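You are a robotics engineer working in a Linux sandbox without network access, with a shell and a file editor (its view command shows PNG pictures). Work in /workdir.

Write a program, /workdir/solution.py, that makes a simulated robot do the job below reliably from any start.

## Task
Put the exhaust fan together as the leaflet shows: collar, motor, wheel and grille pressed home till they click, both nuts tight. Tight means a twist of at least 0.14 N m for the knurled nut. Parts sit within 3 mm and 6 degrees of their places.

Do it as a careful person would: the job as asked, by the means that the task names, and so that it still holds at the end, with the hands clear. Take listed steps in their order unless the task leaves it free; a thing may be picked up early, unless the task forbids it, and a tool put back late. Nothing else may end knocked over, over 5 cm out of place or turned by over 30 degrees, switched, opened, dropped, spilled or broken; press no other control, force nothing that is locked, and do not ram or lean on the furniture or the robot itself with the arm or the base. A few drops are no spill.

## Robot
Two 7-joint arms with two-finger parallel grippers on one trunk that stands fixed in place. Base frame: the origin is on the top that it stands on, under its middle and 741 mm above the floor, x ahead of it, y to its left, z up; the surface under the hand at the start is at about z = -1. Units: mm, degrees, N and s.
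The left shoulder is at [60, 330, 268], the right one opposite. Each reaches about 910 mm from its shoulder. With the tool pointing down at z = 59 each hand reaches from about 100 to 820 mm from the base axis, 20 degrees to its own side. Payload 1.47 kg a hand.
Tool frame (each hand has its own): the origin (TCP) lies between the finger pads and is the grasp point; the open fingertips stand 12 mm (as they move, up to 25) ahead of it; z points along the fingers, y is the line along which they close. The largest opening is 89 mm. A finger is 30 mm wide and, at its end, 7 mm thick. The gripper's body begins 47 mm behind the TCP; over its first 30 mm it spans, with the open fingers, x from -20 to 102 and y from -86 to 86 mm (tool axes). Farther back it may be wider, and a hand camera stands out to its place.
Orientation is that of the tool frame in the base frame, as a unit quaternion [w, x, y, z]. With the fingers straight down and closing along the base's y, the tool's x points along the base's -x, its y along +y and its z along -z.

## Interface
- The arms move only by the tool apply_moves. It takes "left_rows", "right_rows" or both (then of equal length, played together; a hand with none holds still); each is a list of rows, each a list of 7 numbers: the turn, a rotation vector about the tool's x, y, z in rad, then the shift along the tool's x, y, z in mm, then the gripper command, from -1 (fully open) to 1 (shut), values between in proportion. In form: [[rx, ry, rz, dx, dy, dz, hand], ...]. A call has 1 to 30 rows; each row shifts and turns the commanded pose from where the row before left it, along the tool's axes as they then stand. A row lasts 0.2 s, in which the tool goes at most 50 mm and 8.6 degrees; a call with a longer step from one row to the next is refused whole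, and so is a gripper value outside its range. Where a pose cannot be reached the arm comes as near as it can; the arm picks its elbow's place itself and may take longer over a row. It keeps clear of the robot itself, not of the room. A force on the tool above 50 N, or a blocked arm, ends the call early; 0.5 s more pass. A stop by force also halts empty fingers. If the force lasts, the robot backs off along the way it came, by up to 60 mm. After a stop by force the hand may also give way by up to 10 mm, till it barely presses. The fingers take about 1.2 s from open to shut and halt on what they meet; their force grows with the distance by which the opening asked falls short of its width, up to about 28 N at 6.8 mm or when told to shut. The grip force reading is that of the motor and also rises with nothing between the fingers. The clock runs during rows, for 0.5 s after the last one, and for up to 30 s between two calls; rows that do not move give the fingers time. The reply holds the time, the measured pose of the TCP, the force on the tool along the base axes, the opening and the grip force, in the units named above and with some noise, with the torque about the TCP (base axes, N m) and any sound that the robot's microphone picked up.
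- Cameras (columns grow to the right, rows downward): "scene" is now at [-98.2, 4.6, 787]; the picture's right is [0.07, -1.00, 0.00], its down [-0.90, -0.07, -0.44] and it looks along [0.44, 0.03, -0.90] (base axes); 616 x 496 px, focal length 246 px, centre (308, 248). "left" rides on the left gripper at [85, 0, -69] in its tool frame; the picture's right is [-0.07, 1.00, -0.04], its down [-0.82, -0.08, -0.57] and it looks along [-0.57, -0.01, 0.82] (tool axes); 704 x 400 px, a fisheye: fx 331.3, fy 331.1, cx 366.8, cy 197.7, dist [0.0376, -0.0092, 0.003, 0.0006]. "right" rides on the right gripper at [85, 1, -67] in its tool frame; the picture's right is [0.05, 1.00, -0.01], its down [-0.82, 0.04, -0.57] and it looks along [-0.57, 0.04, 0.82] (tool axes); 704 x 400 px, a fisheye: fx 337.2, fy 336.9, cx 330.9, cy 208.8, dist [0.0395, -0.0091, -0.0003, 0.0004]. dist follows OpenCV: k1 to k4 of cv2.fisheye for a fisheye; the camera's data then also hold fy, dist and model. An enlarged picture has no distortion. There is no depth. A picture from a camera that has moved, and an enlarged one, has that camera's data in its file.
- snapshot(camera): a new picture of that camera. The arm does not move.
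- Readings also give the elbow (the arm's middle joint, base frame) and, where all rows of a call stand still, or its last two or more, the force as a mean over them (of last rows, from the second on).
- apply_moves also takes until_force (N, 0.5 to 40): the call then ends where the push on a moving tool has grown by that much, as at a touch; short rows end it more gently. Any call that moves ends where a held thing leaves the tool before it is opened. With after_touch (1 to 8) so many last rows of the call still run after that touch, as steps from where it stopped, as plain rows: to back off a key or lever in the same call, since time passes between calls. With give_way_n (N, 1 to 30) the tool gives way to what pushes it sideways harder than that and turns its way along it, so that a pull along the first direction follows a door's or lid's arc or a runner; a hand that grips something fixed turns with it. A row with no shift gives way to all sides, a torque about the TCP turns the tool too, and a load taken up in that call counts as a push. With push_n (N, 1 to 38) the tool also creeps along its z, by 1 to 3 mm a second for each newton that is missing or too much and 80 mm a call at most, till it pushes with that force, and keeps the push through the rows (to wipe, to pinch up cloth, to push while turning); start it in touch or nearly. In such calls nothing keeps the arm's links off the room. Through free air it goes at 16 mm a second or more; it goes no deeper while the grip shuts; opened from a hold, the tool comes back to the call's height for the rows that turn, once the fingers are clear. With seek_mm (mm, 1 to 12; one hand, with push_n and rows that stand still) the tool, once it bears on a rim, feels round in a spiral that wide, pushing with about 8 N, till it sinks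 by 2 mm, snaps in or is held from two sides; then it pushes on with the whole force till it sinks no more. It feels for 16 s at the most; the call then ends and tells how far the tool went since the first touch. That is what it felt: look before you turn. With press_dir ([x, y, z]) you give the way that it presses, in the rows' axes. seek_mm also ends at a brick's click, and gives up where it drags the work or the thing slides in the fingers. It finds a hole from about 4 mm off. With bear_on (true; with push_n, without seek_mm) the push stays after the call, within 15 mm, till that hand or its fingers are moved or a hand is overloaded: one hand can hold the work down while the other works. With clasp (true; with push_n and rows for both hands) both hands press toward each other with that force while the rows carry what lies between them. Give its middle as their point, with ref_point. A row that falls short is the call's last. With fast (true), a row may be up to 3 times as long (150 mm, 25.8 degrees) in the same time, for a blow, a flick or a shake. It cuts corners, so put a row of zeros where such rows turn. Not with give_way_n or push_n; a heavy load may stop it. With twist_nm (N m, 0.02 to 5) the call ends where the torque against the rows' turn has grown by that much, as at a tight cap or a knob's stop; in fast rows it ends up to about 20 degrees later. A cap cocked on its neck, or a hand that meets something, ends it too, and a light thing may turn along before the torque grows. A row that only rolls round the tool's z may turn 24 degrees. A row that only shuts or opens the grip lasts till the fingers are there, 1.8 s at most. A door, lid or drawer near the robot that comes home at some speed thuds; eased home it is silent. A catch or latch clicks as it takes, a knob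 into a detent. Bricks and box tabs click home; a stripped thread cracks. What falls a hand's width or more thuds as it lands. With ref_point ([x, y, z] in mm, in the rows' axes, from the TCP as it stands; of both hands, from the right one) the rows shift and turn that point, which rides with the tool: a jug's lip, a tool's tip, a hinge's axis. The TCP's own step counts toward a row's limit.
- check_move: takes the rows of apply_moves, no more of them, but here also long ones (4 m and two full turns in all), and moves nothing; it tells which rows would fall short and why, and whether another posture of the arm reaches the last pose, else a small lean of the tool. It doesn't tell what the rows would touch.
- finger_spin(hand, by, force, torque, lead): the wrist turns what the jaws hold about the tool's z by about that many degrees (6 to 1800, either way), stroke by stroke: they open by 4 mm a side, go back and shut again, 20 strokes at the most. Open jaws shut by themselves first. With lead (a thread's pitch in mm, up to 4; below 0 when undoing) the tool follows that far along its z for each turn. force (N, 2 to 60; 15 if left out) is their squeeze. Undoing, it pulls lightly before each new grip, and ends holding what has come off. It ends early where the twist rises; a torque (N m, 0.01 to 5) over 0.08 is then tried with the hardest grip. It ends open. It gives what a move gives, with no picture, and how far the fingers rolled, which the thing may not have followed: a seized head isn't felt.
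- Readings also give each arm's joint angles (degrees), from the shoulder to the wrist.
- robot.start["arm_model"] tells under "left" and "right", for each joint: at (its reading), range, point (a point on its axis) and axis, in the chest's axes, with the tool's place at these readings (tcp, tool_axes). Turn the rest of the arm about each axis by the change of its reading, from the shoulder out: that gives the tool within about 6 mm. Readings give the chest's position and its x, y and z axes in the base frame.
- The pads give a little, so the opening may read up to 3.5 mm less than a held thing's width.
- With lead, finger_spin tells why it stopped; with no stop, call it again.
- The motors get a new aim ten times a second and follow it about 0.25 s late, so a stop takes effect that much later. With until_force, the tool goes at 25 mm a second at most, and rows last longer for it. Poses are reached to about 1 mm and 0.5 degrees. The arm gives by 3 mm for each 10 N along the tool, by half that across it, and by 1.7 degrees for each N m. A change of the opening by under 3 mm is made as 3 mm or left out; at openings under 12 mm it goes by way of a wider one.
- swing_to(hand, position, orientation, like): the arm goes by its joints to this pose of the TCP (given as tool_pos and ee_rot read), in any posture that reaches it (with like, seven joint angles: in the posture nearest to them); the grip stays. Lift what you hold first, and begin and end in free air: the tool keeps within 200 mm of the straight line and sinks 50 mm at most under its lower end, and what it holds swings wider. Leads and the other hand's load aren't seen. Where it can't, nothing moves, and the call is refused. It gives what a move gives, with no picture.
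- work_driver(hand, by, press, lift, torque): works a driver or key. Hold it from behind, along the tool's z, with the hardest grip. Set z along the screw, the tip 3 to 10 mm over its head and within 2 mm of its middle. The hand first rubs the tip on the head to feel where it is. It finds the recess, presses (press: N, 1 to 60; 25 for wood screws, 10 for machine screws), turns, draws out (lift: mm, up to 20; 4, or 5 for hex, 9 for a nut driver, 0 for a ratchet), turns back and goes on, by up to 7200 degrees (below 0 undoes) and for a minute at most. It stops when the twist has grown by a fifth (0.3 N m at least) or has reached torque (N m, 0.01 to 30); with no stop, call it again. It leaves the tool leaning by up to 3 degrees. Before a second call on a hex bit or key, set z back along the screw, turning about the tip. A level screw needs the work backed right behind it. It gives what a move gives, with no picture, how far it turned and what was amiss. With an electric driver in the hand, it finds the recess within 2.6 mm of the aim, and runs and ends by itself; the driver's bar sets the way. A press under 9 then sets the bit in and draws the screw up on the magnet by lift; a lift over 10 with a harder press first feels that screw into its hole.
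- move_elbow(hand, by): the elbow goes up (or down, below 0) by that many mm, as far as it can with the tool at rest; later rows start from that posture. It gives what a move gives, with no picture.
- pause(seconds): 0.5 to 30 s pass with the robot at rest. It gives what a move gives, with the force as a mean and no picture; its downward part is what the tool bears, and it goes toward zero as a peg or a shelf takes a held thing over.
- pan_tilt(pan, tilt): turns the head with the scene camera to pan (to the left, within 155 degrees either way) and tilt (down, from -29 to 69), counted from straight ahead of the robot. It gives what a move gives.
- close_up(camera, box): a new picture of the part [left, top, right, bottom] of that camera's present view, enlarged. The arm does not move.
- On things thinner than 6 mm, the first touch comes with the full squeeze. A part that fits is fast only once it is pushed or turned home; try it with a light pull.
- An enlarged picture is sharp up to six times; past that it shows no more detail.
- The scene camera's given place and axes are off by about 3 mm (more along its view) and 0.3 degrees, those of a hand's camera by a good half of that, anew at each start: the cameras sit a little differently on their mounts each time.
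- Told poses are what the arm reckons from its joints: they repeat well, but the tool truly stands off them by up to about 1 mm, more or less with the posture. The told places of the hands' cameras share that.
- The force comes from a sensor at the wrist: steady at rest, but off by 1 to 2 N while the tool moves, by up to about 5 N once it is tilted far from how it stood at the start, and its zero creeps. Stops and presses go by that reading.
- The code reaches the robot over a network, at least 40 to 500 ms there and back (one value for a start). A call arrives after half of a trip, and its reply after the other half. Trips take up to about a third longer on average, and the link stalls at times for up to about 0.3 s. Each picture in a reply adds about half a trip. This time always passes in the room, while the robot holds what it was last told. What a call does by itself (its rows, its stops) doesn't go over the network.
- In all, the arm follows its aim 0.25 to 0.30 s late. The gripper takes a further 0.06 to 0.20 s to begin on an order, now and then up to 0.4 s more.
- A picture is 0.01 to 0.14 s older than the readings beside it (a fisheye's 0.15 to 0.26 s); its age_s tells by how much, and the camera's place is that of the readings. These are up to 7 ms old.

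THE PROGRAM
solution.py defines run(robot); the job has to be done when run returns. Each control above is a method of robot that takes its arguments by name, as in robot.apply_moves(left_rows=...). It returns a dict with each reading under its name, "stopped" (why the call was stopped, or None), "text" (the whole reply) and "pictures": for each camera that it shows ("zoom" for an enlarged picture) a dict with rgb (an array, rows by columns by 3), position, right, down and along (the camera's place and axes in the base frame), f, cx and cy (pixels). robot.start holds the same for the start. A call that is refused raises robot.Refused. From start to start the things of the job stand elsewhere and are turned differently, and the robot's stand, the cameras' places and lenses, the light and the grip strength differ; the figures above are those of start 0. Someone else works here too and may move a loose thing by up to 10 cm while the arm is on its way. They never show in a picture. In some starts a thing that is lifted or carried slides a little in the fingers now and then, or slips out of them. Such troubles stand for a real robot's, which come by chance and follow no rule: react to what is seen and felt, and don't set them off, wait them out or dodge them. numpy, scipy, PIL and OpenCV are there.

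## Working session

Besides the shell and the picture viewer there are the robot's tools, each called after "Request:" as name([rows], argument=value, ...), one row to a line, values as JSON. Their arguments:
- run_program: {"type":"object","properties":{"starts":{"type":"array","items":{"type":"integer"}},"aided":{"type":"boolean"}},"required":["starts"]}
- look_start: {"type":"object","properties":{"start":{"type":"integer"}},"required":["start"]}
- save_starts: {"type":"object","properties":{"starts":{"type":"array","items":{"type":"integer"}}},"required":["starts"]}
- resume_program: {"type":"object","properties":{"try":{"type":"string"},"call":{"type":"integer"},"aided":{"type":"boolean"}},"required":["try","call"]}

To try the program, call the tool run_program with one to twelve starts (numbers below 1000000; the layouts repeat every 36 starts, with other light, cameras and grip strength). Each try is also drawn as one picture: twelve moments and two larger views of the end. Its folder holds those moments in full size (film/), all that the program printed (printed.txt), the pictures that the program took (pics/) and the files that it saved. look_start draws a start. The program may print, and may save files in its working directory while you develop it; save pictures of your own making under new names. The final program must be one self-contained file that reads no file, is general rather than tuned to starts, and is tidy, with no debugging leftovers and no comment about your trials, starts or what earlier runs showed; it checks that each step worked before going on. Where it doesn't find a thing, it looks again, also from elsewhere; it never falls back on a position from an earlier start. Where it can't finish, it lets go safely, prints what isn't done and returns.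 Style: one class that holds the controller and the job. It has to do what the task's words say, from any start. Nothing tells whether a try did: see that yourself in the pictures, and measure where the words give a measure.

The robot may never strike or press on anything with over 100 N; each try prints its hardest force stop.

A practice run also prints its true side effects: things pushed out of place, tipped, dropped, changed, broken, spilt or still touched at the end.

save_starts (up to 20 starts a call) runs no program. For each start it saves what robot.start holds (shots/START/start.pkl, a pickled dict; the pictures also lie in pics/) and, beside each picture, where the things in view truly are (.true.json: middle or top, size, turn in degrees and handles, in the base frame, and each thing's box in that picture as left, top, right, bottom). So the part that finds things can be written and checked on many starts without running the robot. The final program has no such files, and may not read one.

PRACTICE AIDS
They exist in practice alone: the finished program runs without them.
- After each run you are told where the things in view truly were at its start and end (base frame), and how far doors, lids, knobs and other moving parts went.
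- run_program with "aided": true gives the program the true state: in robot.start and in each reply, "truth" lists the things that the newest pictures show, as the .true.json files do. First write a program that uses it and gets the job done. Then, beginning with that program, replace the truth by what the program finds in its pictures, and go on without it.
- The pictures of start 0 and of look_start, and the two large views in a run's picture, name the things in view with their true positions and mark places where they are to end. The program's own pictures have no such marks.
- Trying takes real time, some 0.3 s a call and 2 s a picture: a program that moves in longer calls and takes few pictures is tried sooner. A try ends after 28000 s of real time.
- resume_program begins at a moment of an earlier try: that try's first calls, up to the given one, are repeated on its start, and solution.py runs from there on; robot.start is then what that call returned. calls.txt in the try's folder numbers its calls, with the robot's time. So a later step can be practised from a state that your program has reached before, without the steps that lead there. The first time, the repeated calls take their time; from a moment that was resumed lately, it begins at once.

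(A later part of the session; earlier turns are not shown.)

View /workdir/v/a.png

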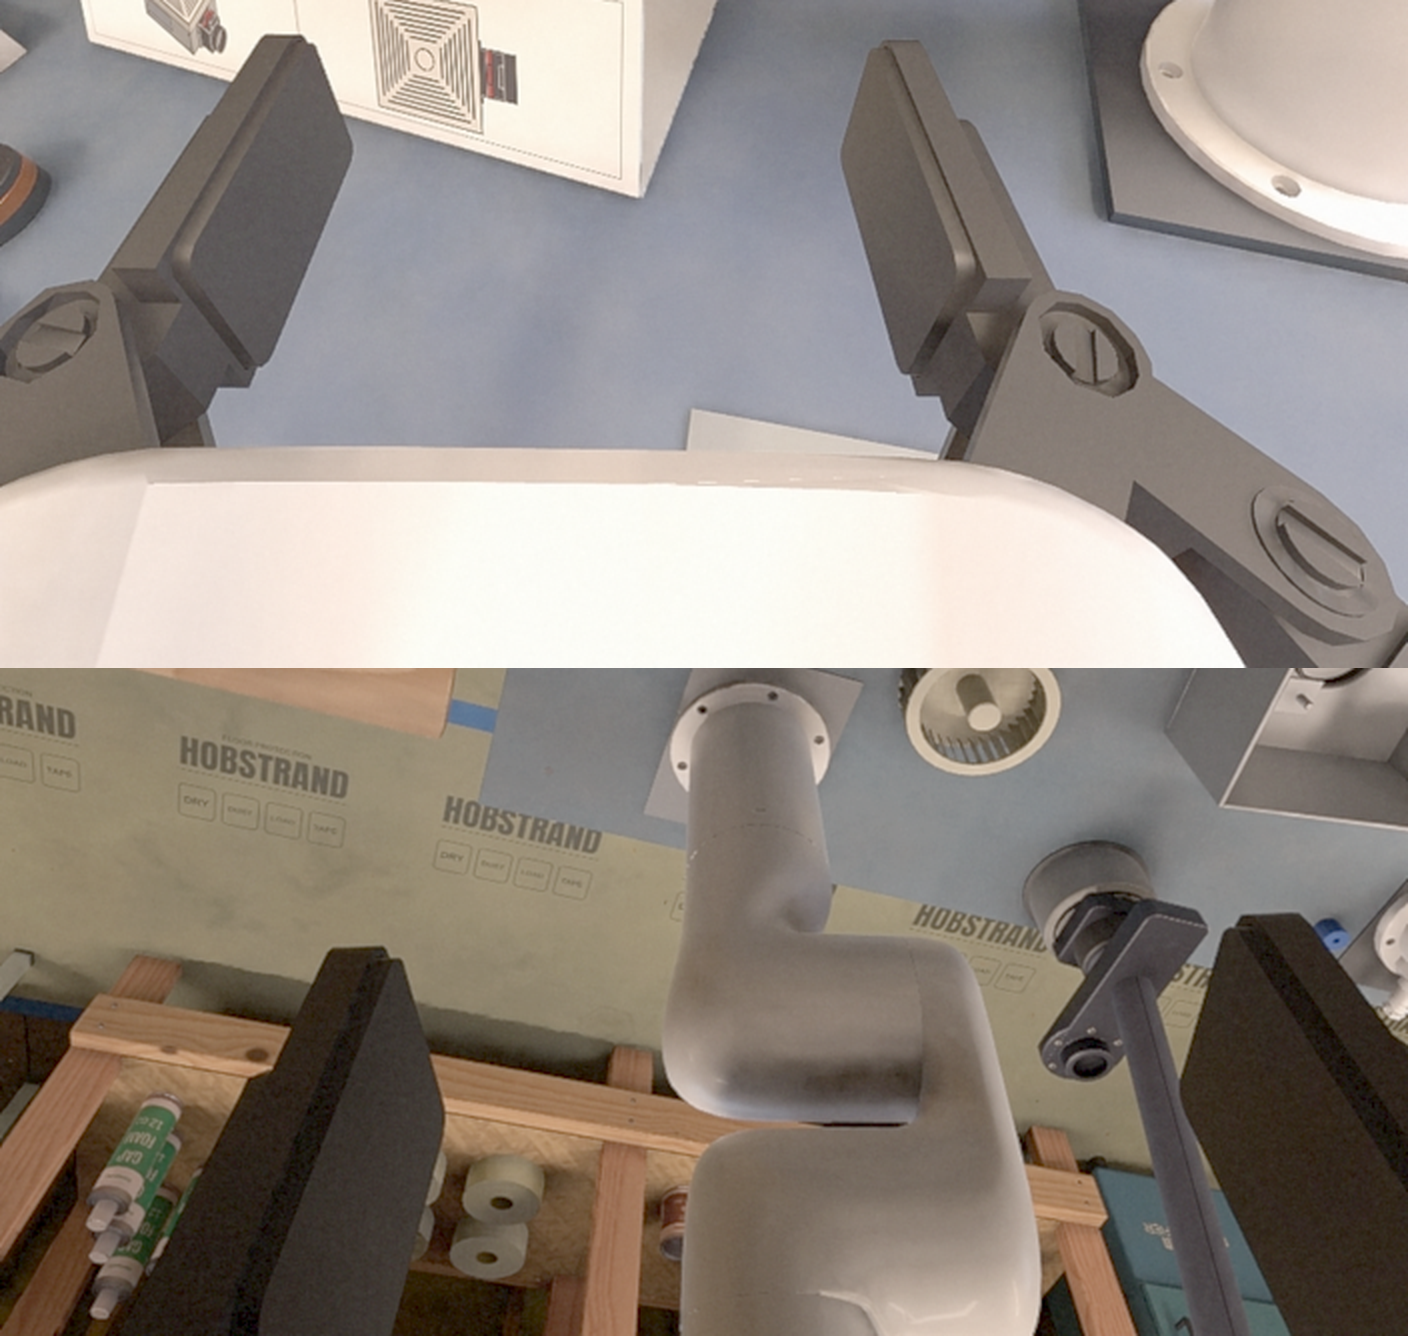

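```bash
cd /workdir && ls && wc -l src/*.py dev/*.py
```

```text
__pycache__
build.sh
dev
mont.py
pics
runs
shots
solution.py
src
start0
v
   195 src/a_geometry.py
   154 src/b_parts.py
   289 src/c_vision.py
   155 src/d_arm.py
   543 src/e_job.py
     4 src/f_run.py
   109 dev/base0.py
    54 dev/dev.py
  1336 dev/lib.py
     7 dev/m1.py
    34 dev/m2.py
    26 dev/m3.py
    26 dev/m4.py
    25 dev/m5.py
    61 dev/measure.py
    44 dev/offline.py
     6 dev/t1.py
    29 dev/t_arm.py
    14 dev/t_mat.py
    16 dev/t_plan.py
    35 dev/t_survey.py
    16 dev/x1.py
    19 dev/x2.py
     8 dev/x3.py
  3205 total
```

```bash
cd /workdir && cat src/a_geometry.py src/b_parts.py
```

```text
"""Assembles the exhaust fan: collar, flap, motor, wheel, inlet plate, two nuts, grille.

Lengths are in mm, angles in degrees, poses are 4 x 4 matrices in the base frame.
"""
import functools
import itertools
from types import SimpleNamespace

import cv2
import numpy as np
from scipy.optimize import least_squares
from scipy.spatial.transform import Rotation

UP = np.array([0.0, 0.0, 1.0])


# ---------------------------------------------------------------- poses

def shift(x=0.0, y=0.0, z=0.0):
    pose = np.eye(4)
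    pose[:3, 3] = x, y, z
    return pose


def turn(axis, degrees):
    i = 'xyz'.index(axis)
    j, k = (i + 1) % 3, (i + 2) % 3
    pose = np.eye(4)
    pose[j, j] = pose[k, k] = np.cos(np.radians(degrees))
    pose[k, j] = np.sin(np.radians(degrees))
    pose[j, k] = -pose[k, j]
    return pose


def inverse(pose):
    back = np.eye(4)
    back[:3, :3] = pose[:3, :3].T
    back[:3, 3] = -pose[:3, :3].T @ pose[:3, 3]
    return back


def apply(pose, points):
    return np.asarray(points, float) @ pose[:3, :3].T + pose[:3, 3]


def from_step(step):
    """The pose of a step (shift x, y, z, then rotation vector in degrees)."""
    pose = shift(*step[:3])
    pose[:3, :3] = Rotation.from_rotvec(step[3:], degrees=True).as_matrix()
    return pose


def to_step(pose):
    return np.r_[pose[:3, 3], Rotation.from_matrix(pose[:3, :3]).as_rotvec(degrees=True)]


def apart(a, b):
    """Distance and angle between two poses."""
    step = to_step(inverse(a) @ b)
    return norm(step[:3]), norm(step[3:])


def between(a, b, share):
    return a @ from_step(share * to_step(inverse(a) @ b))


def norm(vectors):
    return np.linalg.norm(vectors, axis=-1)


def heading(vector):
    return np.degrees(np.arctan2(vector[1], vector[0]))


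def wrap(degrees):
    return (degrees + 180.0) % 360.0 - 180.0


def lean(axis):
    """Angle between an axis and the vertical."""
    return np.degrees(np.arccos(np.clip(axis[2], -1, 1)))


# ---------------------------------------------------------------- shapes

def box(x, y, z):
    """A block; each extent is (from, to), or one number for as much to either side."""
    low, high = np.array([e if np.ndim(e) else (-e, e) for e in (x, y, z)], float).T
    return SimpleNamespace(low=np.minimum(low, high), high=np.maximum(low, high), axis=None)


def tube(outer, span, inner=0.0, at=(0.0, 0.0), axis=2):
    """A cylinder or tube along one of the part's axes."""
    across = [i for i in range(3) if i != axis]
    low, high = np.zeros(3), np.zeros(3)
    low[across], high[across] = np.subtract(at, outer), np.add(at, outer)
    low[axis], high[axis] = span
    return SimpleNamespace(low=low, high=high, axis=axis, across=across, at=np.array(at, float),
                           outer=outer, inner=inner)


def distance(solids, points):
    """Signed distance from each point to the nearest of the solids."""
    nearest = np.full(points.shape[:-1], np.inf)
    for s in solids:
        out = np.maximum(s.low - points, points - s.high)
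        if s.axis is not None:
            radius = norm(points[..., s.across] - s.at)
            wall = np.maximum(radius - s.outer, s.inner - radius) if s.inner else radius - s.outer
            out = np.stack([out[..., s.axis], wall], -1)
        nearest = np.minimum(nearest, norm(np.maximum(out, 0)) + np.minimum(out.max(-1), 0))
    return nearest


def hidden(solids, points, eye, skin=0.12):
    """Which points have one of the solids between them and the eye."""
    ray = eye - points
    ray = np.where(np.abs(ray) < 1e-9, 1e-9, ray)
    blocked = np.zeros(len(points), bool)

    def in_circle(s, radius):
        start, way = points[:, s.across] - s.at, ray[:, s.across]
        a, b, c = (way * way).sum(1), (start * way).sum(1), (start * start).sum(1) - radius ** 2
        root = np.sqrt(np.maximum(b * b - a * c, 0))
        return (-b - root) / a, (-b + root) / a

    for s in solids:
        if (s.high - s.low).min() <= 2 * skin:
            continue
        a, b = (s.low + skin - points) / ray, (s.high - skin - points) / ray
        enter, leave = np.maximum(np.minimum(a, b).max(1), 0), np.minimum(np.maximum(a, b).min(1), 1)
        solid = True
        if s.axis is not None:
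            a, b = in_circle(s, s.outer - skin)
            enter, leave = np.maximum(enter, a), np.minimum(leave, b)
            if s.inner:
                a, b = in_circle(s, s.inner + skin)
                solid = (enter < a) | (leave > b)
        blocked |= (leave > enter) & solid
    return blocked


def creases(solids, spacing):
    """Points on the edges of a body and the edges' directions there."""
    points, along, sideways, drawn = [], [], [], []
    axes = np.eye(3)

    def add(p, direction, side, flat):
        points.append(p)
        along.append(np.broadcast_to(direction, p.shape))
        sideways.append(np.broadcast_to(side, p.shape))
        drawn.append(np.full(len(p), flat))

    for s in solids:
        size = s.high - s.low
        if s.axis is None:
            for i in np.flatnonzero(size >= spacing):
                j, k = (i + 1) % 3, (i + 2) % 3
                count = int(size[i] / spacing)
                for u, v in itertools.product({s.low[j], s.high[j]}, {s.low[k], s.high[k]}):
                    run = s.low[i] + (np.arange(count) + 0.5) / count * size[i]
                    add(np.outer(run, axes[i]) + u * axes[j] + v * axes[k], axes[i], axes[j], size.min() == 0)
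            continue
        u, v = axes[s.across]
        for radius, level in itertools.product({s.inner, s.outer} - {0}, {s.low[s.axis], s.high[s.axis]}):
            angle = np.linspace(0, 2 * np.pi, max(16, int(2 * np.pi * radius / spacing)), endpoint=False)[:, None]
            radial = np.cos(angle) * u + np.sin(angle) * v
            add(radius * radial + s.at @ [u, v] + level * axes[s.axis], np.cross(axes[s.axis], radial), radial,
                size.min() == 0)
    points, along, sideways, drawn = map(np.concatenate, (points, along, sideways, drawn))
    third = np.cross(along, sideways)
    filled = sum(distance(solids, points + 0.2 * (a * sideways + b * third)) < 0
                 for a in (-1, 1) for b in (-1, 1))
    real = drawn | (filled % 2 == 1)
    return points[real], along[real]


def outlines(solids, eye, spacing):
    """Points on the lines where round solids turn away from the eye, and their directions."""
    points, along = [np.zeros((0, 3))], [np.zeros((0, 3))]
    for s in solids:
        if s.axis is None:
            continue
        toward = eye[s.across] - s.at
        count = int((s.high - s.low)[s.axis] / spacing)
        if norm(toward) <= s.outer or count < 2:
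            continue
        for side in (-1, 1):
            angle = np.arctan2(toward[1], toward[0]) + side * np.arccos(s.outer / norm(toward))
            line = np.zeros((count, 3))
            line[:, s.across] = s.at + s.outer * np.array([np.cos(angle), np.sin(angle)])
            line[:, s.axis] = np.linspace(s.low[s.axis], s.high[s.axis], 2 * count + 1)[1::2]
            points.append(line)
            along.append(np.tile(np.eye(3)[s.axis], (count, 1)))
    return np.concatenate(points), np.concatenate(along)


# ---------------------------------------------------------------- the things of the job

def skin_points(solids, spacing):
    """Points all over the outside of the solids."""
    clouds = []
    for s in solids:
        ticks = [np.linspace(a, b, int(np.ceil((b - a) / spacing)) + 1) for a, b in zip(s.low, s.high)]
        grid = np.stack(np.meshgrid(*ticks), -1).reshape(-1, 3)
        grid = grid[((grid == s.low) | (grid == s.high)).any(1)]
        if s.axis is not None:
            radial = grid[:, s.across] - s.at
            grid[:, s.across] = s.at + radial * s.outer / np.maximum(norm(radial), s.outer)[:, None]
        clouds.append(grid)
    return np.concatenate(clouds)


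def shape(solids, spacing, repeat=360, rests=(), marks=(), hull=None, light=(-9, 9), warmth=(-9, 9)):
    """What a thing looks like and how it can lie.

    repeat is the turn about z after which it looks the same (0: round), rests are its other ways of
    lying, hull is the room it takes, light and warmth bound its log brightness and log red-to-blue
    ratio against the mat.
    """
    hull = hull or solids
    skin = skin_points(hull, 6 * spacing)
    standing = []
    for rest in (np.eye(4), *rests):
        low, high = apply(rest, skin).min(0), apply(rest, skin).max(0)
        standing.append(shift(*-(low + high)[:2] / 2, -low[2]) @ rest)
    points, along = creases([*solids, *marks], spacing)
    middle = (skin.min(0) + skin.max(0)) / 2
    return SimpleNamespace(solids=solids, hull=hull, skin=skin, points=points, along=along, spacing=spacing,
                           repeat=repeat, rests=standing, middle=middle, radius=norm(skin - middle).max(),
                           light=light, warmth=warmth)


SIDES = (-1, 1)
STUD = 79.0
SHAPES = {
    'housing': shape(
        [box(95, 95, (0, 3)), box((-95, -92), 95, (0, 95)), box((92, 95), 32, (0, 12)), box((92, 95), 32, (72, 95)),
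         box((95, 103.5), 49, (0, 2.5)), tube(30.7, (3, 13), 27.3)]
        + [solid for s in SIDES for solid in (
            box(92, (92 * s, 95 * s), (0, 95)), box((92, 95), (32 * s, 95 * s), (0, 95)),
            box((95, 103.5), (45.7 * s, 49.1 * s), (0, 59)), box((100.2, 103.5), (40.5 * s, 45.7 * s), (0, 59)),
            box((68.2 * s, 92 * s), 12.9, (92, 95)), tube(3, (95, 106.5), at=(STUD * s, 0)))],
        3.0, light=(-1.0, 1.2), warmth=(0.0, 0.8)),
    'collar': shape(
        [box((0, 19.6), 38.9, (0, 78)), box((24.4, 46), 38.9, (0, 78)), box((19.6, 24.4), 34.8, (0, 4)),
         box((38.2, 45.8), 17.9, (78, 99.7)), tube(37.9, (46, 68), 34.3, at=(0, 39), axis=0)]
        + [solid for s in SIDES for solid in (
            box((19.6, 24.4), (34.8 * s, 38.9 * s), (0, 78)), box((0, 3.8), (38.9 * s, 45 * s), (0, 78)))],
        1.5, rests=[turn('y', -90), turn('y', 90), turn('y', -150)] + [turn('y', 6) @ turn('x', 90 * s) for s in SIDES],
        light=(-3, -0.1), warmth=(-0.1, 0.7)),
    'flap': shape(
        [box(1.5, 34, (0, 66)), box(4.8, 37.8, (66.2, 69.8)), box(3.8, 15.8, (69.8, 87.8))],
        1.5, 180, rests=[turn('y', 87)], warmth=(0.6, 9)),
    'block': shape(
        [box(24.8, 39.8, (0, 8))] + [box((2.3 * s, 14 * s), 39.8, (8, 35.6)) for s in SIDES],
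        2.0, 180, warmth=(0.4, 9)),
    'motor': shape(
        [tube(26.5, (0, 28)), tube(7, (28, 31)), tube(4, (31, 55))],
        1.0, 0, rests=[turn('y', 90), turn('y', 130)], light=(-2.5, 0.25), warmth=(0.08, 1.2)),
    'wheel': shape(
        [tube(56, (0, 2)), tube(56, (37, 40), 47), tube(12, (2, 45.5))],
        2.0, 0, rests=[turn('y', 90), turn('y', 172)], hull=[tube(56, (0, 2)), tube(56, (0, 40), 45), tube(12, (2, 46))],
        light=(-0.7, 1.5), warmth=(0.15, 1.2)),
    'plate': shape(
        [box(95, 95, (0, 2)), tube(45.8, (2, 7), 41.6), box(8, 44, (2, 7)), box(6.7, 19.7, (7, 22.4))],
        2.5, 180, marks=[tube(3.85, (2, 2), at=(STUD * s, 0)) for s in SIDES],
        light=(-0.4, 1.5), warmth=(0.03, 0.8)),
    'nut': shape(
        [tube(11.5, (0, 17), 3.3)],
        0.8, 0, rests=[turn('y', 90)], warmth=(-9, -0.22)),
    'grille': shape(
        [box(99.8, 99.8, (0, 38)), tube(18, (38, 55))],
        3.0, 90, marks=[louvre for s in SIDES for c in range(32, 87, 9) for louvre in (
            box((c * s - 2, c * s + 2), c - 7, (38, 38)), box(c - 7, (c * s - 2, c * s + 2), (38, 38)))],
        light=(-0.2, 1.8), warmth=(0.03, 0.9)),
    'leaflet': shape(
        [box(210, (0, 297), (-4, 0))],
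        6.0, rests=[turn('x', 60)],
        marks=[box(202, (v, v), (0, 0)) for v in (8, 95, 181, 268)] + [box(0, (8, 268), (0, 0))]
        + [box((101 * s, 101 * s), (95, 268), (0, 0)) for s in SIDES],
        light=(-0.2, 1.8), warmth=(0.03, 0.9)),
}
LEAFLET_STAND = [box(212, (-2, 196), (0, 8))] + [box(212, (25 * i, 160), (0, 44 * i)) for i in range(1, 7)]


def shape_of(name):
    return SHAPES[name.split()[0]]


def handle(point, width, depth, axes):
    """A place to grip: the jaws close through the point along one of the axes, with the tips depth below it."""
    return SimpleNamespace(point=np.array(point, float), width=width, depth=depth, axes=np.array(axes, float))


ALONG_X, ALONG_Y = [(1, 0, 0), (-1, 0, 0)], [(0, 1, 0), (0, -1, 0)]
AROUND_Z = [turn('z', angle)[:3, 0] for angle in range(0, 360, 15)]
AROUND_X = [turn('x', angle)[:3, 1] for angle in range(0, 360, 15)]

# A part is fitted by its first handle; the others serve to bring it near or to stand it up.
HANDLES = {
    'collar': [handle((42, 0, 93), 7.6, 12, ALONG_X), handle((31, 0, 53), 77.8, 14, ALONG_Y),
               handle((60, 0, 39), 75.8, 12, AROUND_X)],
    'flap': [handle((0, 0, 81), 7.6, 9, ALONG_X)],
    'motor': [handle((0, 0, 45), 8, 11, AROUND_Z), handle((0, 0, 20), 53, 14, AROUND_Z)],
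    'wheel': [handle((0, 0, 38), 24, 14, AROUND_Z)],
    'plate': [handle((0, 0, 17), 13.4, 8, ALONG_X), handle((0, 0, 17), 39.4, 8, ALONG_Y)],
    'nut': [handle((0, 0, 11), 23, 7.5, AROUND_Z)],
    'grille': [handle((0, 0, 50), 36, 10, AROUND_Z)],
}


def seat(x, z, entry, clear, slant):
    """A part's place in the housing.

    The part first touches entry above it and may pass sideways clear above it; the hand may lean by slant.
    """
    return SimpleNamespace(pose=shift(x, 0, z), entry=entry, clear=clear, slant=slant)


SEATS = {
    'collar': seat(95.7, 2.5, 57.5, 115, 15),
    'flap': seat(117.7, 14.3, 66.2, 105, 45),
    'motor': seat(0, 3, 10, 120, 15),
    'wheel': seat(0, 36, 23, 85, 15),
    'plate': seat(0, 95, 12, 35, 30),
    'nut 1': seat(STUD, 97, 10, 40, 0),
    'nut 2': seat(-STUD, 97, 10, 40, 0),
    'grille': seat(0, 85, 12, 55, 15),
}


def holds(name, pose, table):
    """The ways to grip a part that lies at this pose, each with the tool's pose in the part's frame."""
    found = []
    for number, place in enumerate(HANDLES[name.split()[0]]):
        point = apply(pose, place.point)
        opening = min(place.width + 22, FULL_OPENING)
        for axis, tilt in itertools.product(place.axes @ pose[:3, :3].T, range(-60, 61, 15)):
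            if abs(axis[2]) > 0.25:
                continue
            depth, aside = min(place.depth, point[2] - table - 1.5), -7 * np.sign(tilt)
            depth = min(depth, (depth - 8 * abs(np.sin(np.radians(tilt)))) / np.cos(np.radians(tilt)))
            tool = (inverse(pose) @ shift(*point) @ turn('z', heading(axis) + 90) @ turn('x', 90 + lean(axis))
                    @ turn('y', tilt) @ shift(-aside, 0, depth - fingertip(place.width)))
            if distance(shape_of(name).hull, apply(tool, hand_balls(opening)[0])).min() > 1:
                found.append(SimpleNamespace(tool=tool, width=place.width, opening=opening, tilt=tilt, number=number,
                                             point=place.point, fits=number == 0 and lean(-tool[:3, 2]) < SEATS[name].slant + 4))
    return found
```

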